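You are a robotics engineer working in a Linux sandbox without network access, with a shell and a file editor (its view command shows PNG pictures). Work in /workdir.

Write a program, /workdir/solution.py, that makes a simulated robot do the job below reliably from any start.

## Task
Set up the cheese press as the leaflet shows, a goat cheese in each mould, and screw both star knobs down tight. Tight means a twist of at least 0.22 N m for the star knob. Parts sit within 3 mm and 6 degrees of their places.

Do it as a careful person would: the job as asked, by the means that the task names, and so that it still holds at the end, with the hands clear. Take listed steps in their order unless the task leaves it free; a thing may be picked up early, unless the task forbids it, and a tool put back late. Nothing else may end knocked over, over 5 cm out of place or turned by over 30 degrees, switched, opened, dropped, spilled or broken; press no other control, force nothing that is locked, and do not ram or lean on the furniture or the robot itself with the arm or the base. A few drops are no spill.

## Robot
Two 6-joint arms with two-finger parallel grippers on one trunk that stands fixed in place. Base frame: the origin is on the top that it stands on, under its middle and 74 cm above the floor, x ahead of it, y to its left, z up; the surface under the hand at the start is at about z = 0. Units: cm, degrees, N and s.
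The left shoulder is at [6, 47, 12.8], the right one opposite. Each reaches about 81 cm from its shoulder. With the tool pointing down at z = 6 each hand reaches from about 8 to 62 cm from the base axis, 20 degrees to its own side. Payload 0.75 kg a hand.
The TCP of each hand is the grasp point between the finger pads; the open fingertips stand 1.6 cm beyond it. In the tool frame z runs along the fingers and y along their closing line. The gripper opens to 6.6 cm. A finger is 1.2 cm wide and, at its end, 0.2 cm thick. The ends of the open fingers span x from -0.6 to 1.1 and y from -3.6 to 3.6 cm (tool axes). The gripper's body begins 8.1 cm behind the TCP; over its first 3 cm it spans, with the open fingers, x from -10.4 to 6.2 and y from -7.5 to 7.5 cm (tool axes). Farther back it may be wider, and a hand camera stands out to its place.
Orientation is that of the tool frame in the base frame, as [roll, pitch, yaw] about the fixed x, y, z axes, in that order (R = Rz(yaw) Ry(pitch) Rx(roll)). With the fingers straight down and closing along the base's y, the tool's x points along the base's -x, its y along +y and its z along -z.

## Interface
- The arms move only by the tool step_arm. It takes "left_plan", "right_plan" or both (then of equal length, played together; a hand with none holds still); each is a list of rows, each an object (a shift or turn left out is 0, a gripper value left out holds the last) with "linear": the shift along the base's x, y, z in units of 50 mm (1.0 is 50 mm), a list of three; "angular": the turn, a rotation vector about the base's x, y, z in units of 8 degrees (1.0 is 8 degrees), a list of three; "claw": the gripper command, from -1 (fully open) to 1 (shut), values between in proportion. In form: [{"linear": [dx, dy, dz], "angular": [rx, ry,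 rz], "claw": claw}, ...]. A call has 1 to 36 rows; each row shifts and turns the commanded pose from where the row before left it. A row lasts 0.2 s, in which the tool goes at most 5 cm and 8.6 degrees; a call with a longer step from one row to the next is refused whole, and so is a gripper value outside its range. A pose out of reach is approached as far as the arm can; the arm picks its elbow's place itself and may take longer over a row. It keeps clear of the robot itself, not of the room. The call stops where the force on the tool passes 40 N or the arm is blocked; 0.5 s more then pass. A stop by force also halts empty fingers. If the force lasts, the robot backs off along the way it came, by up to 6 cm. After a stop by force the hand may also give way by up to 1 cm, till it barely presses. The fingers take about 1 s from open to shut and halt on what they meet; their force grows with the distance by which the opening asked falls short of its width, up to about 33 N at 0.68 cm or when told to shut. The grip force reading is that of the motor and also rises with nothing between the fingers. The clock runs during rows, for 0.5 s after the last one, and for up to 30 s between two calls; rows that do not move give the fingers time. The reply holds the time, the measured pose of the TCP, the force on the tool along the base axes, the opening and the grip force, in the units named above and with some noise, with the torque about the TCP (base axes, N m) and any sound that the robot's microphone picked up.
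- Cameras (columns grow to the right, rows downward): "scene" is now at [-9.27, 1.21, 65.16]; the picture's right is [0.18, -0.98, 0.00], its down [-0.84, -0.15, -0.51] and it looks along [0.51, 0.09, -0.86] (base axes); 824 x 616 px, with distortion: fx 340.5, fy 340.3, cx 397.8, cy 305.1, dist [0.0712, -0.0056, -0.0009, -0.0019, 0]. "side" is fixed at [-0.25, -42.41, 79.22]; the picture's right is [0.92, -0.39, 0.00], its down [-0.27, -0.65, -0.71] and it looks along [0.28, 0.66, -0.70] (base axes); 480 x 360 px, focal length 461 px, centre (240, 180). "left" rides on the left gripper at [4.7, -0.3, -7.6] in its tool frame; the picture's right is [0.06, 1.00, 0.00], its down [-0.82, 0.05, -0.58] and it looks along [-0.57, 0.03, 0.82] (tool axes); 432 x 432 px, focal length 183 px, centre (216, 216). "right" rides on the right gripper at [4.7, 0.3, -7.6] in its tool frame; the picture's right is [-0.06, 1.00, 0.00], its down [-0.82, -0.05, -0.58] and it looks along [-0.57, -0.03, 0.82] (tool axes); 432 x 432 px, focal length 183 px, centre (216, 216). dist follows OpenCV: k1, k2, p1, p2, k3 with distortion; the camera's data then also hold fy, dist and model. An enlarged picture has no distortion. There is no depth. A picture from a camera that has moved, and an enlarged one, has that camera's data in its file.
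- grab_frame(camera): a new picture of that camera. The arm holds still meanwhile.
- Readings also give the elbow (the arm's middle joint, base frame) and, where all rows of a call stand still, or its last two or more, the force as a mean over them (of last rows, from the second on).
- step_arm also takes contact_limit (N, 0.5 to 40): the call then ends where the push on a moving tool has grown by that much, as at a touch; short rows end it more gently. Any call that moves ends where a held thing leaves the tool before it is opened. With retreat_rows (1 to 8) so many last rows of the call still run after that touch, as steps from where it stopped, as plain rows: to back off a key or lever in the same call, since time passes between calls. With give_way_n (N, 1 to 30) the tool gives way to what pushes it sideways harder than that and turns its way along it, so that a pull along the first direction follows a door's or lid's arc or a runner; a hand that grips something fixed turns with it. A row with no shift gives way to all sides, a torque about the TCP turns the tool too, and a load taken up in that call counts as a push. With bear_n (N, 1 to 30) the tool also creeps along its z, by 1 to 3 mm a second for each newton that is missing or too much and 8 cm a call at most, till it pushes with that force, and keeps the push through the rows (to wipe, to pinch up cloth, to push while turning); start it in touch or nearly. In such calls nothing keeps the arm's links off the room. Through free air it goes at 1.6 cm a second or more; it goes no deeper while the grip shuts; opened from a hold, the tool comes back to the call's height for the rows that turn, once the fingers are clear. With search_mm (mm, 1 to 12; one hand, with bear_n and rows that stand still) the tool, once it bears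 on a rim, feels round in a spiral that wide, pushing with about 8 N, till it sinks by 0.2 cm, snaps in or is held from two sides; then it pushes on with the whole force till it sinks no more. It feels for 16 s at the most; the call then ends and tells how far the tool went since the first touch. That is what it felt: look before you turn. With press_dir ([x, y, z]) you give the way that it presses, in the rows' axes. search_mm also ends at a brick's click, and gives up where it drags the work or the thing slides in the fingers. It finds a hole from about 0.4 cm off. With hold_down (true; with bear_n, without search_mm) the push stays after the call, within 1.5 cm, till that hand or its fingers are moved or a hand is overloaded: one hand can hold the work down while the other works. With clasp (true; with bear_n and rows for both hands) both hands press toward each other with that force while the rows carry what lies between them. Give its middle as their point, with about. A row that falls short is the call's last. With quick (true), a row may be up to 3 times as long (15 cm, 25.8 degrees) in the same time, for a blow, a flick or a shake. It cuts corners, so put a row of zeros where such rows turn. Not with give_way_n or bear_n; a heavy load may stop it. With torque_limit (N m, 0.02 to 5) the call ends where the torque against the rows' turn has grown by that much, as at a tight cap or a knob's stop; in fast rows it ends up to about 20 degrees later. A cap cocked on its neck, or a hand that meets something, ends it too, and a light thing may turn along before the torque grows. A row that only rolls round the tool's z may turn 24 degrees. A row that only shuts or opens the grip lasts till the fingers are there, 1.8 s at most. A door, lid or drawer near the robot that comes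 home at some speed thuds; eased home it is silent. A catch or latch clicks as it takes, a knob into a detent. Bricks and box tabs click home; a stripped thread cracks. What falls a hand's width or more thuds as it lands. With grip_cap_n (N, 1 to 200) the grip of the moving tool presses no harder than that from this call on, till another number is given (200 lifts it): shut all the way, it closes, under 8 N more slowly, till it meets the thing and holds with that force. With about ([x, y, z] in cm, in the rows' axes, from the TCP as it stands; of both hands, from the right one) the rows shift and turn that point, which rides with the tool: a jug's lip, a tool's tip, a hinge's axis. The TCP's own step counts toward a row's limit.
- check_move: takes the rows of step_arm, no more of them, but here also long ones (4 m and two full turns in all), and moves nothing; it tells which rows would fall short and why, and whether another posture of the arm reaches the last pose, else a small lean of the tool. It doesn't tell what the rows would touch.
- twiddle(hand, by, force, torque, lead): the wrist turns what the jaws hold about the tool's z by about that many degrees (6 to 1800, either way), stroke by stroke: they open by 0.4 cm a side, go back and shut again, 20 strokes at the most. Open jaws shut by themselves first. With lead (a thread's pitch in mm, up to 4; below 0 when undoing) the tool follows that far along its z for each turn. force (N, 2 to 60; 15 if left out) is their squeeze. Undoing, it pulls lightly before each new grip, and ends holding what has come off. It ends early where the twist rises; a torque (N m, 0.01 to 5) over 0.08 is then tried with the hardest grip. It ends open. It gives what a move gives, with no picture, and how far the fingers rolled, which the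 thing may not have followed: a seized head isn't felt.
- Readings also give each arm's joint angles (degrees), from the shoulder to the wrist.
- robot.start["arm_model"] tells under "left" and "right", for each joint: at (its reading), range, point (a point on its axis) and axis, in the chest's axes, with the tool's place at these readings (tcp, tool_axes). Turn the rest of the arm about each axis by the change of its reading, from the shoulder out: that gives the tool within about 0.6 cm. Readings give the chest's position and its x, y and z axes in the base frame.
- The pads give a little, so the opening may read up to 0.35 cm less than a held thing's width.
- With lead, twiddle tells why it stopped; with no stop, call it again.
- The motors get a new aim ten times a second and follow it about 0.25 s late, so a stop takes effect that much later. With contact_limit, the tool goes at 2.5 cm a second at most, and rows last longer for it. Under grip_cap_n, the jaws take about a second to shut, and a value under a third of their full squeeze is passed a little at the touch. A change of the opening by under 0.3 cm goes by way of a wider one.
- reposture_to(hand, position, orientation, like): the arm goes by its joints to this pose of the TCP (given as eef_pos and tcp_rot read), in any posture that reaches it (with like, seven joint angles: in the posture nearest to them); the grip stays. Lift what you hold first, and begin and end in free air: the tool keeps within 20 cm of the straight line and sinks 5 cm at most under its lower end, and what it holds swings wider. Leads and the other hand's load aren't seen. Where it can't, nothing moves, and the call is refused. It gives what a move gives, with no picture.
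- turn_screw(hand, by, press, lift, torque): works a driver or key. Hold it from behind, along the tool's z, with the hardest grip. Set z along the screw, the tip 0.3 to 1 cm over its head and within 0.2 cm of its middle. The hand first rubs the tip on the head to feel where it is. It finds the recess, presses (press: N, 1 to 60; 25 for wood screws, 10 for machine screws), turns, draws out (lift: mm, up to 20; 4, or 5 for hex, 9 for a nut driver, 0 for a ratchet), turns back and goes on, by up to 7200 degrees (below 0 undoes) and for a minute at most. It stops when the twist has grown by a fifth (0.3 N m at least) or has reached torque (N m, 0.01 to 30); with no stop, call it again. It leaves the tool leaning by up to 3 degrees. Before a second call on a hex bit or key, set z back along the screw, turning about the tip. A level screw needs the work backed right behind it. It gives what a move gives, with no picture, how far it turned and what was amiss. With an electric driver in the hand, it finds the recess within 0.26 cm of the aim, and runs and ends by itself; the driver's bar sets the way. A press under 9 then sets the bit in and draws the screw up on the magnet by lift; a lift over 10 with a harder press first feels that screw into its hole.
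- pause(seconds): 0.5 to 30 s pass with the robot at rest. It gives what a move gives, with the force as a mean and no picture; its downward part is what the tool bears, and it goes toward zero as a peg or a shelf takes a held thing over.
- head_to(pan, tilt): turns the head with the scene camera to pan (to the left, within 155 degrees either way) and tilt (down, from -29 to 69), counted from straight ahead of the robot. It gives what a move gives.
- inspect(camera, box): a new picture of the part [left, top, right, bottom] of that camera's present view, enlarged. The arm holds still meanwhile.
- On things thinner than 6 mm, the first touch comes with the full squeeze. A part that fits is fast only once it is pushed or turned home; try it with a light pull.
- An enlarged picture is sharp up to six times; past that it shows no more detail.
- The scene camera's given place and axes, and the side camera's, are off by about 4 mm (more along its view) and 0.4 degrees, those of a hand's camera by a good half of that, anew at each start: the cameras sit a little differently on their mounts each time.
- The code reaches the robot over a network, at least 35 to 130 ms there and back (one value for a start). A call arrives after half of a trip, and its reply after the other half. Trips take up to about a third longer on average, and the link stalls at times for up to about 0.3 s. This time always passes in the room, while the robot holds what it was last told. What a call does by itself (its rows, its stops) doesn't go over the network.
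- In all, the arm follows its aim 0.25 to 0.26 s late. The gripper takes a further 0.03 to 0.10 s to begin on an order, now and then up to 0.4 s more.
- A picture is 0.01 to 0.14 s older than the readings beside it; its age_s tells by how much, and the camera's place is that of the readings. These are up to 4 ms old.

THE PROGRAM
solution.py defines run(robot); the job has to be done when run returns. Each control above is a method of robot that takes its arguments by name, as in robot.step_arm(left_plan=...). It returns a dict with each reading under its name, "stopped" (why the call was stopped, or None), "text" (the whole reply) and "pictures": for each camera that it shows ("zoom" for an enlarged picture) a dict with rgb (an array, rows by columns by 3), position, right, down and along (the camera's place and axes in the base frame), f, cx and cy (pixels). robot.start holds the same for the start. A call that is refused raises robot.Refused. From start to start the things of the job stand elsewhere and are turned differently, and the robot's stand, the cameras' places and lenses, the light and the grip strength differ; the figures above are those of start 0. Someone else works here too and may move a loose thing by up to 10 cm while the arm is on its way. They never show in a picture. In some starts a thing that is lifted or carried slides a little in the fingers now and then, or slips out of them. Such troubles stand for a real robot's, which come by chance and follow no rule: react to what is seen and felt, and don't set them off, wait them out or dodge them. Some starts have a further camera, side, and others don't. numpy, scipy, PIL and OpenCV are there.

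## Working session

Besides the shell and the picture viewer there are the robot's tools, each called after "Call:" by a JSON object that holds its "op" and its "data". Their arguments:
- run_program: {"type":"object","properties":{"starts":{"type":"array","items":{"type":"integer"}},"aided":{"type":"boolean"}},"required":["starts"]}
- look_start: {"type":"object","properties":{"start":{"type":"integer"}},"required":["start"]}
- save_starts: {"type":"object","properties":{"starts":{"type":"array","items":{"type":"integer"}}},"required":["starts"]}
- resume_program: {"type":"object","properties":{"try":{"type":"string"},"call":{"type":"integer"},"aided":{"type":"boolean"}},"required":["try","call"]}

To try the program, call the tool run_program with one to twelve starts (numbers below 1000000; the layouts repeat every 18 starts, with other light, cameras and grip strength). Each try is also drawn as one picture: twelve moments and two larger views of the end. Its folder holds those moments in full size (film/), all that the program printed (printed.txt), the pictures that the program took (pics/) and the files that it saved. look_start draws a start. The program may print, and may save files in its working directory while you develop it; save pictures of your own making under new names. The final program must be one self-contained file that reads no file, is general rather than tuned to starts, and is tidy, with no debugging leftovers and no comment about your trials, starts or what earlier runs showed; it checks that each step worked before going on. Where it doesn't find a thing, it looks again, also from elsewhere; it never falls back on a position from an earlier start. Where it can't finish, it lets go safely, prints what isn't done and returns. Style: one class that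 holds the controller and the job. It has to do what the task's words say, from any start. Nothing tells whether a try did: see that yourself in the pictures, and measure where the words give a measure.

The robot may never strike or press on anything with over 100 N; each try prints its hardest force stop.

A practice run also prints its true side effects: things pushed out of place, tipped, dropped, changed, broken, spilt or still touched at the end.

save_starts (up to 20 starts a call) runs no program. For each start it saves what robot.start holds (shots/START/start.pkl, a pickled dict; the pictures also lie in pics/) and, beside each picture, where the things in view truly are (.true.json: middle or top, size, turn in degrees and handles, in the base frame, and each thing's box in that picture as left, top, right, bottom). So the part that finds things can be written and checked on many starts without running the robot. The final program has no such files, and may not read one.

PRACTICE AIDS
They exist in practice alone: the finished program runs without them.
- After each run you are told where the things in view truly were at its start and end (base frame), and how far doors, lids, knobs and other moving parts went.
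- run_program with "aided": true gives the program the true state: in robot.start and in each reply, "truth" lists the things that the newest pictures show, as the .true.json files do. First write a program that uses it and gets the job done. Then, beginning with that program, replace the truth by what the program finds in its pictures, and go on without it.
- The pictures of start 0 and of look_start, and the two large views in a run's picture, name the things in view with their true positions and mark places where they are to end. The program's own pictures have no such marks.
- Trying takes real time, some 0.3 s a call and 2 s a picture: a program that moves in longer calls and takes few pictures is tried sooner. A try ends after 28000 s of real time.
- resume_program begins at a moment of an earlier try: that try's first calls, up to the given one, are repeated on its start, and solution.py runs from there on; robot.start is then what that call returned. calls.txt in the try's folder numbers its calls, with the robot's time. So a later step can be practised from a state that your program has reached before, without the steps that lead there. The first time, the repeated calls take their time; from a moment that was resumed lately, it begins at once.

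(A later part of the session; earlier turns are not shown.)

```bash
cd /workdir; sed -n 420,700p src/c_job.py
```

```text
        if part.score > 0.45:
            learn(arm, expected, part.T, doubt)
        part.T = true_pose(arm) @ inv(arm.grip)

    # ------------------------------------------------------------ seeing with a hand

    def hand_views(self, arm, aim=None):
        """The hand camera's whole picture and an enlarged part around the aim, with the tool's frame as their world."""
        views = [self.picture(arm.name, (216, 216), (432, 432))]
        if arm.mount is None:
            arm.mount = inv(chain(arm, arm.q)[0]) @ views[0].T
        views[0].T = arm.mount
        if aim is not None:
            middle = np.clip(project(views[0], put(inv(true_pose(arm)), aim)), 80, 352)
            views.append(self.picture(arm.name, middle, (160, 160)))
            views[1].T = arm.mount
        return views

    def calibrate(self, arm):
        """Learns from the open fingers where the camera sits, and from the parts below where the hand is."""
        self.set_gape(arm, OPEN)
        for place in OVERVIEWS[arm.name]:
            self.travel(arm, facing_down(place, -40 if arm.name == 'left' else 50))
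            view, = self.hand_views(arm)
            fingers, trials = new_part('fingers', pose(turn=(90, 0, 0))), []
            for step in itertools.product((-0.4, 0.4), (-0.3, 0.3), (-0.4, 0.4)):
                view.T = shifted(arm.mount, step)
                view.T = inv(search([view], [fingers], [], (0.45, 0.35, 0.45, 0, 0, 0), np.zeros(3), leads=2)[0]) @ view.T
                fit([view], [(fingers, FIXED)], camera=spread(0.2, 0))
                trials.append((fingers.score, view.T))
            score, mount = max(trials, key=lambda trial: trial[0])
            self.log('mount', arm.name, gap(arm.mount, mount), round(score, 2))  # DBG
            if score > 0.7:
                arm.mount = mount
                self.look(arm)
            if arm.calibrated:
                return
        raise Mishap(f'the {arm.name} camera does not show the fingers and the parts clearly')

    def look_in_hand(self, arm, aim=None):
        """Corrects the held part's place in the fingers. It gives the views, without what the hand and the part cover."""
        views = self.hand_views(arm, aim)
        for view in views:
            mask_hand(view, arm.opening)
        if not arm.held:
            return views
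        best, doubt = None, spread((0.2, 0.05, 0.2), (0.7, 3, 0.5))
        if arm.held.kind == 'bar':
            # From the hand, a shift of the bar along its length can't be told from a slight tilt.
            doubt[:3, :3] = arm.grip[:3, :3].T @ np.diag((0.02, 0.05, 0.2)) ** 2 @ arm.grip[:3, :3]
        for reach in (None, (0.7, 0, 1.2, 0, 8, 0), (1.4, 0, 1.6, 0, 30, 0)):
            part = new_part(arm.held.kind, inv(arm.grip))
            if reach:
                part.T = search(views[:1], [part], [part], reach, np.array([PAD_X, 0, 1]), 2000, 4)[0] @ part.T
            fit(views, [(part, doubt)], [part])
            if not best or part.score > best.score + 0.08:
                best = part
            if reach and best.score > 0.6:
                break
        self.log('    in hand', gap(inv(arm.grip), best.T), round(best.score, 2), round(best.shown))  # DBG
        self.draw(views, [best])  # DBG
        if best.score > 0.5:
            arm.grip = inv(best.T)
            arm.held.T = true_pose(arm) @ best.T
        if best.score < 0.6:
            self.step(arm, [{}] * 3)
        for view in views:
            cover(view, clouds_of([new_part(best.kind, inv(arm.grip))]))
        return views

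    def place_camera(self, view, expected, marks, wide):
        """Fits the view's camera to the parts that it shows; gives the share of the outlines found, and the pose."""
        view.T, others = expected.T, self.standing()
        reach = (0, 0, 0, 8, 8, 8) if wide else (0.9, 0.9, 0.6, 0, 0, 0)
        view.T = inv(search([view], marks, others, reach, view.T[:3, 3], 4000 if wide else 800, 3)[0]) @ view.T
        fit([view], [(p, FIXED) for p in marks], others, expected.doubt, (7, 5, 4, 3)[not wide:], gap(expected.T, view.T))
        return share_found(marks), view.T

    def look(self, arm, focus=None, aim=None):
        """Looks with the hand's camera: corrects the hand's pose, the held part's and those of the parts near by."""
        views = self.look_in_hand(arm, aim)
        expected, others = expect(arm, arm.mount), self.standing()
        view, marks = views[0], []
        view.T = expected.T
        for part in others:
            part.score = part.shown = 0.0
            near = norm(part.T[:3, 3] - view.T[:3, 3]) < 22 + 12 * np.abs(SHAPES[part.kind][0].rim).max()
            if part is not focus and part.state != 'stray' and near and len(outline(view, part, others).P) > 5:
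                marks.append(part)
        firm = marks + [focus] * bool(focus and focus.state != 'stray')
        trials = [self.place_camera(view, expected, firm, not arm.calibrated)]
        if trials[0][0] < 0.45 and len(firm) > 2:
            trials.append(self.place_camera(view, expected, firm, arm.calibrated))
        camera = max(trials, key=lambda trial: trial[0])[1]
        for view in views:
            view.T = camera
        before = [(p, p.T) for p in marks + [focus] * bool(focus)]
        doubts = [(p, on_table(p.kind, {'loose': 0.12, 'set': 0.03, 'anchor': 0}[p.state])) for p in marks]
        if focus and focus.state == 'stray':
            doubts.append((focus, fit_freely(views, focus, others, 0.5)))
        elif focus:
            settle_on(views[:1], focus, others, 1.0 if focus.state == 'loose' else 0.2, 4)
            doubts.append((focus, on_table(focus.kind, 0.3)))
        doubt = fit(views, doubts, others, expected.doubt, (4, 3, 2), gap(expected.T, camera))[0]
        trusted = share_found(firm) > (0.3 if arm.calibrated else 0.5) or bool(focus and focus.score > 0.7)
        self.log('   look' if trusted else '   NOLOOK', arm.name, gap(expected.T @ inv(arm.mount), views[0].T @ inv(arm.mount)), [round(t[0], 2) for t in trials], *[gap(T, p.T) for p, T in before if p is focus], ' '.join('%s%s:%.2f' % ('*' * (p is focus), p.kind[:3], p.score) for p, _ in before[::-1] if p.shown > 10))  # DBG
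        self.draw(views, [p for p, _ in before])  # DBG
        for part, T in before:
            if not trusted or part.score < 0.45 or (part is not focus and norm((T - camera)[:2, 3]) > 16):
                part.T = T
        if trusted:
            learn(arm, expected, views[0].T, doubt)
            arm.calibrated = True
        if arm.held:
            arm.held.T = true_pose(arm) @ inv(arm.grip)
        return views

    def hover(self, place):
        """Takes a hand over a place, where it has an easy way and a free and new view; gives its arm, or None."""
        ways = []
        for arm, turn, lean in itertools.product(self.arms, range(-90, 91, 30), (0, 20, 35)):
            x, y, _ = place - arm.shoulder
            tool = facing_down(place, np.degrees(np.arctan2(y, x)) + turn) @ pose(turn=(0, -lean, 0)) @ pose((0, 0, -7))
            rise = lifts(put(tool, hand_points(OPEN))[None], self.obstacles(), 1.5)[0]
            tool = shifted(tool, (0, 0, rise))
            sight = np.linspace(put(tool, LENS), place, 5)[3:4]
            hidden = sum(hides(p, sight, put(tool, LENS), margin)[0] for p in self.standing() for margin in (0.4, 1))
            ways.append((strain(arm, tool, 2) + rise / 3 + (lean / 20) ** 2 + 2 * hidden + self.tried(tool), arm, tool))
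        for cost, arm, tool in sorted(ways, key=lambda way: way[0]):
            if cost < 99 and posture_at(arm, tool) is not None:
                self.tries.append(tool)
                self.ready(arm)
                self.set_gape(arm, OPEN)
                self.travel(arm, tool)
                return arm
        return None

    def examine(self, arm, part):
        """Tells from a close look whether a stray part sits in an open slot, stands on the table or lies otherwise."""
        views = self.look(arm, part, put(part.T, (0, 0, 0.7 * height(part.kind))))
        if part.kind in REVERSIBLE and part.T[2, 2] < 0:
            part.T = overturned(part)
        others = [p for p in self.standing() if p is not part]
        marks = [(p, FIXED) for p in others if p.shown and p.score > 0.5]
        ground = new_part(part.kind, upright(part.T, part.T[:3, 3]))
        stand(ground, others)
        places = [(slot, seat_of(slot)) for slot in self.open_slots() if slot.kind == part.kind and part.kind != 'knob']
        for slot, seat in places + [(None, ground.T)]:
            if norm((part.T - seat)[:3, 3]) > 1.6 or tilt_of(part.T) > 30:
                continue
            trials = [new_part(part.kind, T) for T in (seat, upright(part.T, (*part.T[:2, 3], seat[2, 3])))]
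            for trial in trials:
                fit([Record(**vars(view)) for view in views], [(trial, on_table(part.kind, 0.15))] + marks,
                    others + [trial], spread(0.2, 0.3), (5, 4, 3, 2))
            trial = max(trials, key=lambda p: p.score)
            shallow = slot and slot.mouth < 0.7
            share = 0.85 if shallow else 0.5 if slot else 0.7
            self.log('  examine', part.kind, bool(slot), 'free %.2f dz %.2f tilt %.1f' % (part.score, part.T[2, 3] - seat[2, 3], tilt_of(part.T)), 'seated %.2f' % trial.score, (trial.T - seat)[:2, 3])  # DBG
            perched = shallow and part.T[2, 3] > seat[2, 3] + 0.3
            if trial.score > share * max(part.score, 0.6) and norm((trial.T - seat)[:2, 3]) < 0.6 and not perched:
                part.T, part.state = trial.T, 'set' if slot else 'loose'
                if slot:
                    slot.part = part
                return
        if part.score < 0.45:
            self.forget(part)
            self.ghosts.append(middle_of(part))
            raise Mishap(f'the {part.kind} is not where it was expected')
        part.checked = True

    def seek_at(self, kind, place, hint=None):
        """Looks from above a place, with a hand, for missing parts of a kind; the hint is what the head saw there."""
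        arm = self.hover(place)
        self.forget(hint)
        if arm:
            views = self.look(arm)
            mask_fixtures(views[0], self.fixtures)
            views[0].free *= silhouette(views[0], [TABLE[np.linalg.norm((TABLE - place)[..., :2], axis=2) < 22]])
            self.find_standing(views, [] if hint else [kind])
            self.find_lying(views, kind, [hint.T] if hint else [])

    def seek(self, kind):
        """Looks for a part that is missing or was only glimpsed: where that was, in the open slots, and all around."""
        for hint in self.glimpsed(kind):
            self.seek_at(kind, middle_of(hint), hint)
            if self.missing()[kind]:
                self.ghosts.append(middle_of(hint))
        for slot in self.open_slots():
            if self.missing()[kind]:
                self.seek_at(kind, put(seat_of(slot), (0, 0, height(kind))))
        if self.missing()[kind]:
            for arm in self.arms:
                self.park(arm)
            self.find_lying(self.head_views(OUTER_AIMS), kind)
        for place in np.array(SEARCH_PLACES, float):
            if self.missing()[kind]:
                self.seek_at(kind, place)
        for part in self.glimpsed(kind):
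            arm = self.hover(middle_of(part))
            if arm:
                self.examine(arm, part)
        if self.missing()[kind] or self.glimpsed(kind):
            self.vain_searches.append(kind)
            raise Mishap(f'a {kind} is not to be found')

    # ------------------------------------------------------------ choosing a way

    def tried(self, tool):
        """The cost of taking up a pose again that has been tried before."""
        return 3 * sum(norm(gap(earlier, tool) / (3, 3, 3, 6, 6, 6)) < 1 for earlier in self.tries)

    def stance(self, arm, kind, T, grip, rises, but):
        """The cost and the pose of the best way to face a part at T with this grip; the hand must also reach above it.

        With no kind, T is a spot that the shut fingers touch.
        """
        level = 0 if kind in SYMMETRY else np.degrees(np.arctan2(T[2, 1], T[2, 0]))
        facings = [T @ pose(turn=(0, 0, level + a)) for a in range(0, 360, SYMMETRY.get(kind, 15))]
        facings = [F for F in facings if tilt_of(F @ grip) > 130 and abs((F @ grip)[2, 1]) < 0.45]
        tools = [F @ grip for F in facings]
        costs = np.array([strain(arm, tool, rises[-1]) + (max(148 - tilt_of(tool), 0) / 9) ** 2 for tool in tools])
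        near = [p for p in self.obstacles(but) if beside(p, T[:3, 3])[0].min() < 24]
        if (costs < 99).any():
            hand = hand_points(gape_for(kind) if kind else 0)
            points = np.array([put(tool, hand) for tool in tools]) + (0, 0, rises[0])
            room = clearances(points, near)
            costs += (np.maximum(2 - room, 0) ** 2).sum(0) + 99 * (room.min(0) < 0.28) + 99 * (points[..., 2].min(1) < 0)
            costs += [self.tried(tool) for tool in tools]
        for k in np.argsort(costs):
            if costs[k] < 99:
                postures = [posture_at(arm, shifted(tools[k], (0, 0, z))) for z in rises]
                if all(q is not None for q in postures) and not lifts(forearm(arm, postures[0])[None], near, 0.3)[0]:
                    return costs[k], facings[k]
        return np.inf, T

    def stance_at(self, arm, slot, grip):
        """The cost and the pose of the best way to set a part that is held with this grip into the slot."""
        seat, kind = seat_of(slot), slot.kind
        tip = np.eye(4) if slot.on else tipped(kind, grip)
        but = [p for p in self.parts if p.kind == kind and p.state == 'stray' and not arm.held]
        but += [slot.on.part] if slot.on and kind == 'cheese' else []
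        cost, facing = self.stance(arm, kind, seat, tip @ grip, (drop_for(slot, grip), slot.mouth + 3.5), but)
        if slot.on and kind == 'knob':
            return np.inf if askew(grip) else cost, pose(seat[:3, 3], (0, 0, straight_yaw(arm, seat[:3, 3]) + 0.8 * SWEEP))
        return cost, facing @ tip

    def choose(self, parts, slot):
        """The easiest way to bring one of the parts to the slot."""
        best = Record(cost=np.inf)
        poses = [(p, p.T) for p in parts] + [(p, overturned(p)) for p in parts if p.kind in REVERSIBLE and tilt_of(p.T) > 60]
        grips = grips_for(slot.kind, not slot.on, max(tilt_of(p.T) for p in parts))
        for arm, (cost, grip) in itertools.product(self.arms, grips):
            if cost < best.cost:
                cost += self.stance_at(arm, slot, grip)[0]
            for part, T in poses:
                if cost < best.cost:
                    more, facing = self.stance(arm, part.kind, T, grip, (0, height(part.kind) / 2 + 4), [part])
                    if cost + more < best.cost:
                        best = Record(cost=cost + more, arm=arm, slot=slot, part=part, facing=facing, grip=grip)
        return best

    def free_spots(self, kind, arms, near):
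        """Slots on the bare table: first those with much room, in easy reach of these arms and near a place."""
        length, width = SHAPES[kind][0].half or (0, SHAPES[kind][0].r)
        turns = [pose(turn=(0, 0, yaw)) for yaw in range(0, 180, 30 if length else 180)]
        spine = np.outer(np.linspace(-length, length, int(length) + 1), (1, 0, 0))
        places = TABLE[::6, ::6].reshape(-1, 3)
        points = places[:, None, None] + np.array([put(T, spine) for T in turns])
        room = np.min([beside(p, points)[0].min((0, 3)) for p in self.obstacles()], 0) - width
        far = np.max([np.linalg.norm((places - arm.shoulder)[:, :2], axis=1) for arm in arms], 0)
        remote = 0.3 * np.maximum(far - 53, 0) + np.maximum(15 - np.linalg.norm(places, axis=1), 0)
        remote += 0.04 * np.linalg.norm((places - near)[:, :2], axis=1) + 0.5 * np.maximum(8 - places[:, 0], 0)
        costs = np.maximum(5 - room, 0) + 99 * (room < 1.2) + remote[:, None]
        for _ in range(10):
            k, turn = np.unravel_index(costs.argmin(), costs.shape)
            if costs[k, turn] < 99:
                yield new_slot(kind, None, shifted(turns[turn], places[k]), 0, 0.03)
            costs[np.linalg.norm(places - places[k], axis=1) < 4] = 99

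    def plan(self, slot):
        """The next move toward filling a slot: straight there, or to a free spot from where the way is easier."""
```

```bash
cd /workdir; ls runs | tail -15; ls runs/030_start224 | head -20; cat runs/030_start224/printed.txt | tail; python3 t50.py end028.txt; sed -n 110,175p src/a_vision.py; grep -n "GRIPS\s*=" -A14 src/b_arm.py
```

```text
029_start221
029_start222
029_start223
030_start224
030_start225
030_start226
030_start227
030_start228
030_start229
030_start230
030_start231
030_start232
030_start233
030_start234
030_start235
calls.txt
ck
film
film.png
log.txt
ov
pics
plays.pkl
printed.txt
solution.py
200 pla 0.15 mou 0.28 0.29 0.23 che 0.35 0.29 0.18 fol 0.28 0.36 0.23
201 pla 0.08 mou 0.16 0.02 0.14 che 0.07 0.15 0.14 fol 0.16 0.02 0.12
202 pla 0.07 mou 0.09 0.11 0.16 che 0.18 0.25 0.36 fol 0.18 0.11 0.16
203 pla 0.11 mou 0.15 0.11 0.01 che 0.09 0.07 0.14 fol 0.05 0.11 0.01
204 pla 0.07 mou 0.21 0.12 0.05 che 0.18 0.26 0.05 fol 0.18 0.19 0.11
205 pla 0.13 mou 0.16 0.04 0.15 che 0.18 0.18 0.29 fol 0.16 0.13 0.22
206 pla 0.10 mou 0.21 0.20 0.20 che 0.21 0.40 0.34 fol 0.26 0.22 0.27
207 pla 0.13 mou 0.23 0.13 0.06 che 0.37 0.31 0.10 fol 0.16 0.21 0.05
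208 pla 0.00 mou 0.07 0.10 0.05 che 0.24 0.14 0.18 fol 0.07 0.10 0.07
209 pla 0.15 mou 0.21 0.15 0.16 che 0.11 0.23 0.28 fol 0.11 0.23 0.18
210 pla 0.01 mou 0.02 0.11 0.17 che 0.12 0.23 0.13 fol 0.12 0.01 0.11
211 pla 0.06 mou 0.18 0.19 0.15 che 0.16 0.28 0.28 fol 0.18 0.19 0.25
('cheese', -1) mean [ 0.11 -0.05] sd [0.15 0.12] max 0.36
('cheese', 0) mean [ 0.17 -0.02] sd [0.14 0.12] max 0.40
('cheese', 1) mean [0.11 0.01] sd [0.09 0.15] max 0.37
('cheese-parent', -1) mean [ 0.03 -0.01] sd [0.1 0.1] max 0.22
('cheese-parent', 0) mean [ 0.08 -0.02] sd [0.09 0.08] max 0.22
('cheese-parent', 1) mean [ 0.04 -0.01] sd [0.08 0.11] max 0.22
('follower', -1) mean [ 0.08 -0.01] sd [0.13 0.07] max 0.27
('follower', 0) mean [ 0.1 -0. ] sd [0.09 0.13] max 0.36
('follower', 1) mean [0.09 0.03] sd [0.08 0.12] max 0.28
('follower-parent', -1) mean [0.   0.04] sd [0.07 0.05] max 0.14
('follower-parent', 0) mean [ 0.01 -0.01] sd [0.05 0.06] max 0.14
('follower-parent', 1) mean [0.02 0.01] sd [0.06 0.05] max 0.10
('mould', -1) mean [ 0.08 -0.04] sd [0.09 0.07] max 0.23
('mould', 0) mean [0.09 0.01] sd [0.08 0.08] max 0.29
('mould', 1) mean [0.07 0.02] sd [0.1  0.13] max 0.28
('mould-parent', -1) mean [ 0.03 -0.05] sd [0.05 0.08] max 0.17
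('mould-parent', 0) mean [0.04 0.  ] sd [0.06 0.06] max 0.14
('mould-parent', 1) mean [0.03 0.01] sd [0.08 0.09] max 0.21
('plate', 0) mean [0.04 0.01] sd [0.07 0.06] max 0.15
STAIRS = [*range(13), 14, 16, 19, 23, 28]
SHAPES = {
    'base': [block(16, 5.5, 0, BASE_TOP, bevel=0.28, creases=False)]
    + [disc(0.385, 3.0, 16.2, s * ROD_X, sign=0, feet=False, creases=False, weight=0.3) for s in (-1, 1)]
    + [disc(0.385, 16.2, ROD_TOP - 0.1, s * ROD_X, sign=0, feet=False, creases=False) for s in (-1, 1)],
    'plate': [block(11, 3.1, 0, 1.08)] + [ring(2.66, 1.08, k * POCKET_X) for k in (-1, 0, 1)]
    + [block(0.25, 1.4, 1.0, 3.0, s * 10.75, bevel=0.1, feet=False, weight=0.0) for s in (-1, 1)],
    'mould': [disc(2.6, 0, 5.6, bore=2.4, sign=0, bevel=0.05, creases=False), ring(2.37, 5.6, sign=1)],
    'mouth': [ring(2.37, 5.6, sign=1)],
    'cheese': [disc(2.15, 0, 3.8, bevel=0.2, sign=0)],
    'follower': [disc(2.25, 0, 0.75, bevel=0.15, creases=False),
                 disc(0.85, 0.75, 4, bevel=0.1, feet=False, sign=0, weight=0.4)],
    'bar': [block(15.5, 1.7, 0, 1.56)] + [ring(0.46, 1.56, s * ROD_X, weight=1.6) for s in (-1, 1)],
    'collar': [disc(1.39, 0, 0.75, bevel=0.05, creases=False), ring(0.45, 0.75)],
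    'spring': [disc(0.88, 0, 3.5, bevel=0.15, creases=False), ring(0.58, 3.4)],
    'knob': [disc(1.75, 1.35, 2.22, lobe=0.19, bevel=0.1, creases=False), disc(0.8, 0, 1.3, weight=0.0),
             disc(0.9, 2.22, 2.4, weight=0.0)],
    'board': [block(12.5, 4.28, 0, 1.12, bevel=0.3, creases=False)],
    'turret': [disc(11, 0, 2.5, weight=0.0), disc(6.5, 2.5, 16, weight=0.0)],
    'trunk': [disc(5, 0, 4, weight=0.0), disc(2.5, 4, 13, weight=0.0)],
    'leaflet': [block(10, 22, z0, z1, 9.7 + 0.5 * z0, weight=0.0) for z0, z1 in zip(STAIRS, STAIRS[1:])],
    'sheet': [flat([(12, 21), (0, 21), (0, -21), (12, -21)], 0)],
    'fingers': [flat([(1.25, 0.35), (0.85, 1.55), (-0.2, 1.55), (-0.9, -3.1)], s * OPEN / 2) for s in (-1, 1)],
}
# The mix of log red, green and blue in which a part stands out, and the contrast that makes a clear edge.
TINTS = {
    'base': ((1, -0.6, -0.4), 0.10), 'bar': ((1, -0.6, -0.4), 0.10), 'plate': ((-1, 0.8, 0.2), 0.25),
    'mould': ((-0.3, -0.4, -0.3), 0.12), 'cheese': ((1, 0.3, -1), 0.2), 'follower': ((0.4, 0.6, -1), 0.3),
    'collar': ((-0.4, -0.4, -0.2), 0.2), 'knob': ((-0.4, -0.4, -0.2), 0.2), 'spring': ((1, -1, 0), 0.3),
    'board': ((-1, 0, 1), 0.3), 'sheet': ((-0.3, 0.3, 0.7), 0.1), 'fingers': ((-0.4, -0.4, -0.2), 0.3),
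    'mouth': ((-0.3, -0.4, -0.3), 0.2),
}
LONG, ON_ROD, REVERSIBLE = ('plate', 'bar'), ('collar', 'spring', 'knob'), ('cheese', 'bar', 'collar', 'spring')
SYMMETRY = {'base': 180, 'plate': 180, 'bar': 180, 'board': 180, 'knob': 60}


def new_part(kind, T, state='loose'):
    """A part is loose where it stands on the table or the board, and stray where it lies in any other way."""
    return Record(kind=kind, T=T, state=state, score=0.0, shown=0.0, checked=False)


def height(kind):
    return max(s.z1 for s in SHAPES[kind])


def middle_of(part):
    return put(part.T, (0, 0, height(part.kind) / 2))


def overturned(part):
    """The pose of a part with its foot and top exchanged."""
    return part.T @ pose((0, 0, height(part.kind)), (180, 0, 0))


def rims(solid):
    return np.vstack([np.c_[solid.rim, np.full(len(solid.rim), z)] for z in (solid.z0, solid.z1)])


def edges_of(part, eye):
    """Points on the edges that face the eye: place, tangent, outward direction, sign and weight of each."""
    eye = put(inv(part.T), eye)
    rows = []

    def add(points, tangent, out, sign, weight, keep):
        n = len(points)
        rows.append(np.c_[points, np.broadcast_to(tangent, (n, 3)), np.broadcast_to(out, (n, 3)),
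204:GRIPS = {'plate': (6.2, 0.5, 0.8), 'mould': (5.2, 3.2, 4.1), 'cheese': (4.3, 2.3, 3.0), 'follower': (1.7, 1.9, 2.8),
205-         'bar': (3.4, 0.25, 0.9), 'collar': (2.8, 0.12, 0.45), 'spring': (1.8, 1.6, 2.4), 'knob': (3.8, 1.0, 1.8)}
206-SQUEEZE = dict(plate=25, mould=14, cheese=5, follower=20, bar=33, collar=20, spring=14, knob=33)
207-# The tilt from which a part safely falls upright.
208-RIGHTS_FROM = dict(plate=0, mould=22, cheese=25, follower=35, bar=0, collar=40, spring=12, knob=8)
209-
210-
211-def fingertips(tool, kind):
212-    """The corners of the fingertips of a hand that is shut on a part."""
213-    return put(tool, [(x, y * GRIPS[kind][0] / 2, TIP) for x in FINGER[-1, 1:3] for y in (-1, 1)])
214-
215-
216-def back_of(part):
217-    """Where a fingertip that comes down over a part's middle meets it."""
218-    if part.kind == 'plate':
```

```bash
cd /workdir; cat src/z_dev.py; cat build.py; cat t55.py; python3 t55.py 030
```

```text
# ---- development only
import pickle, glob, os, traceback, time
LOG = open('log.txt', 'w')
_print = print


def print(*a, **k):
    _print(*a, file=LOG, flush=True)


np.set_printoptions(precision=2, suppress=True, linewidth=200)


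class Counter:
    def __init__(self, robot):
        self._r, self.n, self.last, self.start, self.Refused = robot, 0, robot.start, robot.start, robot.Refused
        self.truth = {}

    def __getattr__(self, name):
        f = getattr(self._r, name)

        def call(**kw):
            self.n += 1
            r = f(**kw)
            if 'clock' in r:
                self.last = r
            if name in ('twiddle',) or r.get('stopped') or 'ound' in r.get('text', ''):
                print('     <%d %s: %s>' % (self.n, name, ' | '.join(l for l in r['text'].split('\n') if not l.startswith(('left_', 'right_', 'chest', 'head', 'clock', 'left j', 'right j')))))
            if r.get('truth'):
                self.truth = r['truth']
            return r
        return call


def _log(self, *a):
    print('%4d %4.0f' % (self.robot.n, self.robot.last['clock']), *a, flush=True)


def _draw(self, views, parts):
    os.makedirs('ov', exist_ok=True)
    ims = []
    for view in views:
        im = np.clip((view.rgb / 255) ** 0.8 * 255, 0, 255).astype(np.uint8)
        im[view.free == 0] = im[view.free == 0] * 0.75
        for p in parts:
            l = outline(view, p, parts)
            if len(l.P):
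                off, cl = nearest_edges(view, p.kind, l, 2)
                for (u, v), o, c in zip(l.uv, off, cl):
                    cv2.circle(im, (int(u * 16), int(v * 16)), 10, (0, 255, 0) if c > 0 and abs(o) < .9 else (255, 0, 255), -1, cv2.LINE_AA, 4)
        ims.append(im)
    k = 0
    while os.path.exists('ov/%04d_%d.jpg' % (self.robot.n, k)):
        k += 1
    cv2.imwrite('ov/%04d_%d.jpg' % (self.robot.n, k), np.hstack(ims)[..., ::-1], [1, 90])
    pickle.dump(dict(views=[dict(T=v.T, f=v.f, centre=v.centre) for v in views], parts=[(p.kind, p.T, p.state) for p in parts], clock=self.robot.last['clock'], truth=self.robot.truth,
                     arms=[dict(vars(a)) for a in self.arms]), open('ov/%04d_%d.pkl' % (self.robot.n, k), 'wb'))


def _key(r):
    return '%.1f_%.2f_%.2f' % (r['clock'], r['left_eef_pos'][0], r['right_eef_pos'][0])


def _checkpoint(self, tag):
    self.note(self.robot.pause(seconds=0.5))
    os.makedirs('ck', exist_ok=True)
    pickle.dump((self.robot.n, self.robot.last['clock'], self.robot.last['left_eef_pos'] + self.robot.last['right_eef_pos'], {k: v for k, v in vars(self).items() if k not in ('robot', 'head') and not callable(v)}, self.head and (self.head.T, self.head.f, self.head.centre, self.head.free.shape)), open('ck/%04d.pkl' % self.robot.n, 'wb'))
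    self.log('======== checkpoint', tag)
    if TEST.get('slide') and not COUNT.get('slid'):
        COUNT['slid'] = 1
        way_out = self.way_out
        self.way_out = lambda part: (*way_out(part)[:2], np.array(TEST['slide'][1], float))
        part = [p for p in self.parts if p.kind == TEST['slide'][0]][0]
        try:
            self.slide_free(part)
        finally:
            del self.way_out
    if tag == 'bar' and STOP_AT == 'bar':
        for arm in self.arms:
            self.park(arm)
        self.gauge_press()
        views = self.press_views(ROD_TOP)
        self.draw(views, self.press_parts())
    if tag in (STOP_AT, TEST.get('stop')) or self.robot.last['clock'] > TEST.get('limit', 9e9):
        raise SystemExit


def _record(self, arm, *a):
    with open('plays.pkl', 'ab') as f:
        pickle.dump((self.robot.n, arm.name, *a, arm.q, play_of(arm, arm.q), arm.held and arm.held.kind, self.robot.last[arm.name + '_contact_force']), f)


TEST = TESTS.get(int(os.getcwd().split('start')[-1]) if 'start' in os.getcwd() else -1, {})
COUNT = {}


def _trouble(self, way):
    kind, arm = way.slot.kind, way.arm
    COUNT[kind] = COUNT.get(kind, 0) + 1
    for k, n, share in TEST.get('drops', []):
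        if (k, n) == (kind, COUNT[kind]):
            cost, facing = self.stance_at(arm, way.slot, arm.grip)
            goal = shifted(facing, (0, 0, way.slot.mouth + 3.5)) @ arm.grip
            if isinstance(share, tuple) and len(share) == 5:
                Ts = [pose(share[:3], (0, 0, a)) @ inv(pose(turn=(0, 0, 0))) @ pose(turn=(0, s * share[4], 0)) for a in range(0, 360, 15) for s in (-1, 1)]
                Ts = [(strain(arm, T @ arm.grip, 0), T) for T in Ts if posture_at(arm, T @ arm.grip) is not None]
                self.travel(arm, min(Ts, key=lambda x: x[0])[1] @ arm.grip)
            elif isinstance(share, tuple):
                B = self.slots[0].part.T
                B = B @ pose(turn=(0, 0, 180 * (B[0, 1] < 0)))
                T = B @ pose(share[:3], (0, 0, share[3]))
                T = min((T, T @ pose(turn=(0, 0, 180))), key=lambda T: norm(gap(T, arm.held.T)[3:]))
                self.travel(arm, shifted(T, (0, 0, 3)) @ arm.grip)
                self.steer(arm, T @ arm.grip, 0.3)
            else:
                path = self.route(arm, arm.q, posture_at(arm, goal)) or [arm.q]
                self.play(arm, path[:max(1, int(share * len(path)))])
            self.log('DROP', kind, arm.held.T[:3, 3])
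            self.robot.step_arm(**{arm.name + '_plan': [{'claw': -1}]})
            self.step(arm, [{'claw': 1}])


def _local(self, T):
    x = put(inv(self.slots[0].part.T), T[:3, 3])
    return np.array([wrap(-x[0], 6.6), x[1]])


def _peek(self, arm):
    part = new_part(arm.held.kind, arm.held.T)
    views = self.press_views(ROD_TOP)
    fit(views, [(self.slots[0].part, FIXED)], self.parts, spread(0.3, 0.25), (4, 3, 2))
    fit(views, [(part, on_table(part.kind, 0.1))], [p for p in self.parts if p is not arm.held] + [part], reaches=(4, 3, 2))
    self.log('  peek', self.local(part.T), round(part.score, 2), round(part.shown))
    self.draw(views, [part])


CheesePress.local, CheesePress.peek = _local, _peek
CheesePress.record, CheesePress.trouble = _record, _trouble
CheesePress.log, CheesePress.draw, CheesePress.checkpoint = _log, _draw, _checkpoint


def run(robot):
    robot = Counter(robot)
    job = CheesePress(robot)
    if TEST.get('only'):
        job.slots = [s for s in job.slots if s.kind in ('base', TEST['only'])]
    if TEST.get('only') == 'follower':
        for k, s in zip((1, 0, -1), job.slots[1:]):
            s.on, s.T, s.mouth = job.slots[0], pose((k * 6.6, 0, BASE_TOP)), 0.7
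    if TEST.get('only') == 'bar':
        def release(arm, slot):
            if slot.on:
                raise SystemExit
            CheesePress.release(job, arm, slot)
        job.release = release
    if TEST.get('block'):
        def plan(slot):
            if any(p.kind == TEST['block'] and p.state == 'stray' for p in job.parts) and not COUNT.get('freed'):
                return Record(cost=np.inf)
            return CheesePress.plan(job, slot)

        def slide_free(part):
            COUNT['freed'] = 1
            CheesePress.slide_free(job, part)
        job.plan, job.slide_free = plan, slide_free
    try:
        if robot.start['clock'] > 0:
            here = np.array(robot.start['left_eef_pos'] + robot.start['right_eef_pos'])
            cks = [pickle.load(open(f, 'rb')) for f in sorted(glob.glob('/workdir/runs/*/ck/*.pkl'))]
            n, _, _, state, head = min((c for c in cks if len(c) == 5), key=lambda c: abs(c[1] - robot.start['clock']) * .1 + np.abs(here - c[2]).sum())
            vars(job).update(state)
            job.head = Record(T=head[0], f=head[1], centre=head[2], free=np.ones(head[3], np.uint8))
            robot.n = n
            job.note(robot.start)
        job.work()
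    except SystemExit:
        pass
    except Exception:
        print(traceback.format_exc())
    print('END', robot.n, robot.last['clock'])
import sys
src=''.join(open('/workdir/src/'+f).read() for f in ('a_vision.py','a2_find.py','b_arm.py','c_job.py'))
if sys.argv[1:2]==['final']:
    src=''.join(l for l in src.splitlines(True) if '# DBG' not in l)
else:
    src+=open('/workdir/tests.py').read()+open('/workdir/src/z_dev.py').read()+'\nSTOP_AT = %r\n'%(sys.argv[1] if sys.argv[1:] else None)
open('/workdir/solution.py','w').write(src); compile(src,'solution.py','exec')
from t51 import *
R=sys.argv[1]
rows={'cheese':[],'follower':[],'mould':[]}
for d in sorted(glob.glob(f'runs/{R}_start*')):
    L=open(d+'/log.txt').read().splitlines()
    ev=[]
    for l in L:
        w=l.split()
        if len(w)>2 and w[2]=='gauge':
            ev.append(('g',int(w[0]),[np.array(x.split(),float) for x in re.findall(r'>\[([^]]*)\]',l)]))
        elif len(w)>3 and w[2] in('sunk','BLOCKED','centre2'): ev.append(('s',int(w[0])+(w[2]=='centre2'),w[3],w[2]))
        elif len(w)>3 and w[2]=='examine' and w[4]=='True': ev.append(('e',int(w[0]),w[3],np.array(re.findall(r'\[([^]]*)\]',l)[-1].split(),float)))
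    for i,e in enumerate(ev):
        if e[0]=='e' and e[2] in('cheese','follower'):
            g0=[x for x in ev[:i] if x[0]=='g'][-1]; g1=[x for x in ev[i:] if x[0]=='g']
            s=[x for x in ev[:i] if x[0]=='s'][-1]
            if not g1: continue
            g1=g1[0]
            P=pickle.load(open(sorted(glob.glob(d+'/ov/%04d_*.pkl'%s[1]))[-1],'rb')) if glob.glob(d+'/ov/%04d_*.pkl'%s[1]) else None
            if not P: continue
            arm=[Record(**a) for a in P['arms'] if a['held']]
            if not arm: continue
            arm=arm[0]; tool=true_pose(arm); held=tool@inv(arm.grip)
            Q=pickle.load(open(sorted(glob.glob(d+'/ov/%04d_*.pkl'%g0[1]))[-1],'rb'))
            B=[T for k,T,st in Q['parts'] if k=='base'][0]
            M=[T for k,T,st in Q['parts'] if k=='mould' and st=='set']
            for f in sorted(glob.glob(d+'/ov/*.pkl')):
                if g0[1]<int(f.split('/')[-1][:4])<s[1]:
                    for k,T,st in pickle.load(open(f,'rb'))['parts']:
                        if k=='mould' and st=='set': M[int(np.argmin([norm((T-m)[:2,3]) for m in M]))]=T
            j=int(np.argmin([norm((T-held)[:2,3]) for T in M]))
            D=np.array(g1[2])-np.array(g0[2]); others=np.median(np.delete(D,j+1,0),0)
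            dm=D[j+1]-others
            W=lambda a:B[:2,:2]@(a*(-1,1))
            X=tool[:2,0]/norm(tool[:2,0]);Y=tool[:2,1]/norm(tool[:2,1]); tl=lambda w:np.array([w@X,w@Y])
            print(d[-3:],e[2][:3],arm.name[0],'tool x %.0f'%np.degrees(np.arctan2(X[1],X[0])),'lean %.0f'%(180-tilt_of(tool)),'push world',W(dm),'tool',tl(W(dm)),'others',others,'held-mould',tl((held-M[j])[:2,3]),'axis',np.degrees(tl(held[:2,2])),'z %.2f'%(held-M[j])[2,3],'landed',tl(e[3]),s[3][0])
            rows[e[2]].append(np.r_[W(dm),tl(W(dm)),tl((held-M[j])[:2,3]),np.degrees(tl(held[:2,2])),tl(e[3]),e[3]])
for k,r in rows.items():
    if r:
        r=np.array(r);print(k,'\nmean',r.mean(0),'\nsd  ',r.std(0)); print(np.corrcoef(r.T)[2:4])
224 che l tool x 76 lean 1 push world [-0.14  0.  ] tool [-0.03 -0.13] others [0.01 0.  ] held-mould [-0.07 -0.02] axis [-0.21  0.1 ] z 3.71 landed [ 0.07 -0.07] c
224 che l tool x 106 lean 1 push world [ 0.16 -0.1 ] tool [-0.14  0.13] others [0. 0.] held-mould [-0.09  0.09] axis [-0.1   0.03] z 4.11 landed [-0.59  0.03] c
224 che l tool x 106 lean 11 push world [0.01 0.13] tool [0.12 0.04] others [0. 0.] held-mould [-0.09  0.01] axis [-0.  -0.2] z 4.04 landed [ 0.04 -0.17] c
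224 fol l tool x -149 lean 15 push world [0. 0.] tool [0. 0.] others [0. 0.] held-mould [ 0.01 -0.08] axis [0.02 0.14] z 4.75 landed [-0.02 -0.07] s
225 che l tool x 100 lean 11 push world [-0.14  0.05] tool [ 0.08 -0.12] others [-0.01 -0.01] held-mould [-0.   -0.03] axis [0.09 0.16] z 3.68 landed [-0.01 -0.06] c
225 che l tool x 115 lean 2 push world [-0.07  0.11] tool [ 0.13 -0.02] others [0.01 0.  ] held-mould [-0.05 -0.08] axis [0.1  0.13] z 4.13 landed [ 0.23 -0.01] c
225 che l tool x 115 lean 1 push world [-0.1   0.03] tool [ 0.07 -0.08] others [-0.01  0.  ] held-mould [-0.06 -0.03] axis [0.05 0.16] z 3.60 landed [ 0.07 -0.17] c
225 fol l tool x 115 lean 1 push world [0. 0.] tool [0. 0.] others [0. 0.] held-mould [ 0.05 -0.01] axis [-0.21  0.15] z 4.58 landed [ 0.07 -0.01] s
225 fol l tool x 116 lean 14 push world [-0.01 -0.01] tool [-0.   -0.01] others [0. 0.] held-mould [-0.04 -0.08] axis [0.27 0.1 ] z 4.75 landed [-0.02  0.  ] s
226 che l tool x 112 lean 11 push world [0. 0.] tool [0. 0.] others [0. 0.] held-mould [-0.07 -0.01] axis [0.11 0.15] z 3.92 landed [ 0.1  -0.04] c
226 che l tool x 112 lean 1 push world [-0.06  0.14] tool [ 0.15 -0.  ] others [0. 0.] held-mould [-0.08  0.02] axis [-0.06  0.02] z 3.97 landed [ 0.13 -0.15] c
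226 che l tool x 113 lean 1 push world [-0.02  0.03] tool [ 0.04 -0.  ] others [0. 0.] held-mould [-0.09  0.04] axis [-0.33  0.05] z 3.83 landed [-0.13 -0.1 ] c
226 fol l tool x 97 lean 9 push world [-0.02  0.02] tool [ 0.02 -0.01] others [0.01 0.  ] held-mould [0.02 0.04] axis [-0.51 -0.04] z 4.62 landed [0.12 0.06] s
226 fol l tool x 112 lean 0 push world [-0.02 -0.01] tool [ 0.   -0.02] others [0. 0.] held-mould [ 0.08 -0.04] axis [-0.07  0.46] z 4.73 landed [-0.07 -0.05] s
226 fol l tool x 113 lean 14 push world [-0.04 -0.01] tool [ 0.   -0.04] others [0.01 0.  ] held-mould [ 0.11 -0.09] axis [0.02 0.09] z 4.70 landed [-0.09 -0.02] s
227 che l tool x 99 lean 12 push world [-0.03 -0.01] tool [-0.   -0.03] others [0. 0.] held-mould [-0.03  0.03] axis [0.12 0.07] z 3.71 landed [0.07 0.06] c
227 che l tool x 114 lean 2 push world [-0.11 -0.05] tool [-0.   -0.12] others [0. 0.] held-mould [-0.11  0.04] axis [0.04 0.2 ] z 3.90 landed [ 0.13 -0.12] c
227 che l tool x 114 lean 0 push world [-0.01  0.02] tool [0.02 0.  ] others [0. 0.] held-mould [-0.1   0.04] axis [-0.07 -0.08] z 3.96 landed [-0.02 -0.05] c
227 fol l tool x 114 lean 21 push world [-0.02 -0.01] tool [ 0.   -0.02] others [0. 0.] held-mould [ 0.08 -0.08] axis [-0.02  0.13] z 4.79 landed [-0.06 -0.04] s
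228 che l tool x 101 lean 11 push world [ 0.01 -0.  ] tool [-0.    0.01] others [0. 0.] held-mould [0.02 0.05] axis [-0.11  0.01] z 3.72 landed [-0.07  0.07] c
228 che l tool x 116 lean 1 push world [ 0.01 -0.  ] tool [-0.    0.01] others [ 0.   -0.01] held-mould [-0.02 -0.02] axis [-0.06  0.09] z 4.15 landed [ 0.06 -0.01] c
228 che l tool x 116 lean 0 push world [0. 0.] tool [0. 0.] others [0. 0.] held-mould [0.1  0.04] axis [-0.12  0.01] z 3.62 landed [0.18 0.01] c
228 fol l tool x 101 lean 9 push world [0.01 0.01] tool [0.01 0.01] others [0. 0.] held-mould [-0.03  0.03] axis [-0.28 -0.05] z 4.54 landed [0.16 0.01] s
228 fol l tool x 116 lean 14 push world [0. 0.] tool [0. 0.] others [0. 0.] held-mould [ 0.1  -0.02] axis [-0.11  0.13] z 4.80 landed [0.02 0.01] s
229 che l tool x 86 lean 2 push world [-0.   -0.02] tool [-0.02 -0.  ] others [0. 0.] held-mould [-0.08  0.02] axis [ 0.18 -0.17] z 4.18 landed [-0.06  0.06] c
229 che l tool x 101 lean 1 push world [0.02 0.01] tool [0.   0.02] others [0. 0.] held-mould [-0.02  0.03] axis [-0.14 -0.03] z 3.95 landed [ 0.   -0.01] c
229 che l tool x 116 lean 1 push world [-0.04  0.01] tool [ 0.03 -0.03] others [0. 0.] held-mould [-0.03  0.03] axis [-0.06 -0.16] z 3.63 landed [-0.03 -0.18] c
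229 fol l tool x 116 lean 15 push world [-0.02  0.  ] tool [ 0.01 -0.02] others [0.   0.01] held-mould [ 0.02 -0.05] axis [ 0.02 -0.12] z 4.80 landed [-0.03 -0.06] s
230 che l tool x 108 lean 12 push world [-0.01  0.05] tool [0.05 0.  ] others [-0.03  0.  ] held-mould [-0.02  0.08] axis [-0.14 -0.08] z 3.71 landed [-0.11  0.08] c
230 che l tool x 122 lean 0 push world [0.15 0.14] tool [0.03 0.2 ] others [0. 0.] held-mould [-0.03  0.12] axis [-0.01 -0.24] z 3.93 landed [0.06 0.17] c
230 che l tool x 62 lean 18 push world [0.02 0.07] tool [ 0.07 -0.02] others [0. 0.] held-mould [0.1  0.05] axis [ 0.12 -0.26] z 4.14 landed [0.17 0.  ] c
230 fol l tool x 107 lean 8 push world [0. 0.] tool [0. 0.] others [0. 0.] held-mould [ 0.09 -0.02] axis [-0.34 -0.07] z 4.75 landed [ 0.03 -0.09] s
230 fol l tool x 78 lean 17 push world [-0. -0.] tool [-0. -0.] others [ 0.   -0.01] held-mould [ 0.03 -0.06] axis [-0.01  0.05] z 4.64 landed [-0.02 -0.15] s
231 che l tool x 113 lean 11 push world [-0.05  0.02] tool [ 0.04 -0.04] others [0. 0.] held-mould [-0.14  0.09] axis [0.09 0.17] z 4.10 landed [0.16 0.1 ] c
231 che l tool x 113 lean 3 push world [ 0.04 -0.05] tool [-0.06  0.02] others [ 0.   -0.01] held-mould [-0.1   0.01] axis [ 0.19 -0.09] z 3.94 landed [-0.12 -0.02] c
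231 che l tool x 128 lean 1 push world [-0.01  0.08] tool [0.07 0.04] others [0. 0.] held-mould [0.05 0.1 ] axis [-0.18 -0.07] z 3.93 landed [-0.01  0.02] c
231 fol l tool x 113 lean 10 push world [-0.05  0.03] tool [ 0.05 -0.03] others [0. 0.] held-mould [ 0.07 -0.04] axis [-0.12  0.24] z 4.66 landed [ 0.08 -0.09] s
231 fol l tool x 113 lean 0 push world [-0.01 -0.  ] tool [ 0.   -0.01] others [0. 0.] held-mould [0.08 0.06] axis [ 0.05 -0.13] z 4.70 landed [0.15 0.06] s
231 fol l tool x 128 lean 0 push world [-0.01 -0.  ] tool [ 0.   -0.01] others [0. 0.] held-mould [ 0.04 -0.02] axis [-0.11 -0.05] z 4.58 landed [ 0.11 -0.11] s
232 che l tool x 112 lean 10 push world [-0.02  0.06] tool [0.07 0.  ] others [0. 0.] held-mould [0.12 0.02] axis [-0.34 -0.04] z 3.92 landed [ 0.16 -0.02] c
232 che l tool x 111 lean 1 push world [-0.08  0.07] tool [ 0.1  -0.05] others [0.01 0.  ] held-mould [0.02 0.03] axis [-0.03 -0.01] z 3.90 landed [-0.03  0.01] c
232 che l tool x 112 lean 1 push world [-0.05  0.08] tool [ 0.09 -0.02] others [0. 0.] held-mould [-0.05  0.02] axis [-0.07  0.07] z 3.73 landed [0.1  0.17] c
232 fol l tool x 112 lean 10 push world [-0.01  0.  ] tool [ 0.   -0.01] others [0. 0.] held-mould [ 0.01 -0.08] axis [0.13 0.16] z 4.62 landed [ 0.08 -0.11] s
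232 fol l tool x 112 lean 0 push world [-0.01  0.  ] tool [ 0.   -0.01] others [0. 0.] held-mould [-0.04  0.03] axis [ 0.16 -0.01] z 4.76 landed [ 0.05 -0.13] s
232 fol l tool x 112 lean 0 push world [-0.01  0.  ] tool [ 0.   -0.01] others [0. 0.] held-mould [-0.07 -0.05] axis [0.13 0.06] z 4.84 landed [ 0.05 -0.13] s
233 che l tool x 104 lean 11 push world [-0.08  0.06] tool [ 0.08 -0.06] others [0. 0.] held-mould [0.02 0.03] axis [0.05 0.01] z 3.92 landed [ 0.05 -0.18] c
233 che l tool x 119 lean 0 push world [-0.11  0.  ] tool [ 0.05 -0.1 ] others [ 0.   -0.01] held-mould [ 0.  -0.1] axis [ 0.06 -0.  ] z 3.68 landed [ 0.04 -0.01] c
233 che l tool x 119 lean 1 push world [-0.08  0.14] tool [ 0.16 -0.  ] others [0. 0.] held-mould [0.12 0.04] axis [-0.    0.06] z 3.86 landed [-0.03  0.12] c
233 fol l tool x 74 lean 16 push world [-0.04  0.01] tool [-0.   -0.04] others [0. 0.] held-mould [ 0.05 -0.03] axis [ 0.02 -0.15] z 4.75 landed [-0.1   0.01] s
234 che l tool x 101 lean 11 push world [-0.08  0.01] tool [ 0.03 -0.08] others [0.01 0.  ] held-mould [ 0.11 -0.12] axis [-0.15 -0.03] z 3.63 landed [ 0.12 -0.09] c
234 che l tool x 116 lean 1 push world [-0.03 -0.05] tool [-0.03 -0.05] others [0.03 0.  ] held-mould [-0.04 -0.03] axis [0.18 0.06] z 3.79 landed [-0.02 -0.08] c
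234 che l tool x 131 lean 1 push world [-0.1   0.06] tool [ 0.11 -0.04] others [0. 0.] held-mould [-0.07 -0.05] axis [0.12 0.21] z 3.95 landed [ 0.15 -0.1 ] c
234 fol l tool x 115 lean 1 push world [-0.01  0.03] tool [0.03 0.01] others [0. 0.] held-mould [0.03 0.03] axis [ 0.07 -0.15] z 4.54 landed [0.13 0.02] s
234 fol l tool x 116 lean 14 push world [-0.   -0.03] tool [-0.03 -0.02] others [0. 0.] held-mould [ 0.05 -0.16] axis [0.18 0.08] z 4.68 landed [ 0.06 -0.03] s
235 che l tool x 100 lean 11 push world [-0.1   0.03] tool [ 0.05 -0.09] others [0. 0.] held-mould [-0.1  -0.07] axis [ 0.13 -0.03] z 3.90 landed [ 0.17 -0.  ] c
235 che l tool x 100 lean 0 push world [-0.   -0.01] tool [-0.01 -0.  ] others [0. 0.] held-mould [-0.03 -0.02] axis [-0.02  0.03] z 4.07 landed [ 0.   -0.08] c
235 che l tool x 115 lean 0 push world [-0.05  0.03] tool [ 0.05 -0.03] others [0. 0.] held-mould [-0.04  0.01] axis [-0.06 -0.12] z 3.66 landed [ 0.06 -0.1 ] c
235 fol l tool x 100 lean 8 push world [-0.04  0.  ] tool [ 0.01 -0.04] others [0.   0.01] held-mould [ 0.04 -0.19] axis [-0.12  0.07] z 4.78 landed [ 0.15 -0.01] s
235 fol l tool x 100 lean 1 push world [-0.06  0.06] tool [ 0.06 -0.04] others [0. 0.] held-mould [ 0.13 -0.1 ] axis [-0.36  0.3 ] z 4.36 landed [ 0.11 -0.09] s
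235 fol l tool x 115 lean 0 push world [-0.01  0.  ] tool [ 0.01 -0.01] others [0. 0.] held-mould [-0.02  0.02] axis [ 0.03 -0.06] z 4.74 landed [0.07 0.04] s
cheese 
mean [-0.03  0.03  0.04 -0.02 -0.03  0.01 -0.02  0.    0.03 -0.03 -0.03  0.02] 
sd   [0.07 0.06 0.06 0.06 0.07 0.05 0.13 0.12 0.14 0.09 0.1  0.13]
[[-0.49  0.89  1.   -0.18  0.26 -0.15  0.01  0.02  0.54 -0.1  -0.32  0.51]
 [ 0.92  0.17 -0.18  1.    0.01  0.6  -0.19 -0.48 -0.41  0.41  0.47 -0.31]]
follower 
mean [-0.02  0.    0.01 -0.01  0.04 -0.04 -0.05  0.05  0.04 -0.04 -0.05  0.03] 
sd   [0.02 0.02 0.02 0.02 0.05 0.06 0.18 0.15 0.08 0.06 0.06 0.08]
[[-0.58  0.95  1.   -0.3   0.24  0.11 -0.48  0.21  0.37 -0.1  -0.21  0.34]
 [ 0.94 -0.16 -0.3   1.   -0.45  0.54  0.03 -0.3   0.31  0.   -0.05  0.3 ]]
```

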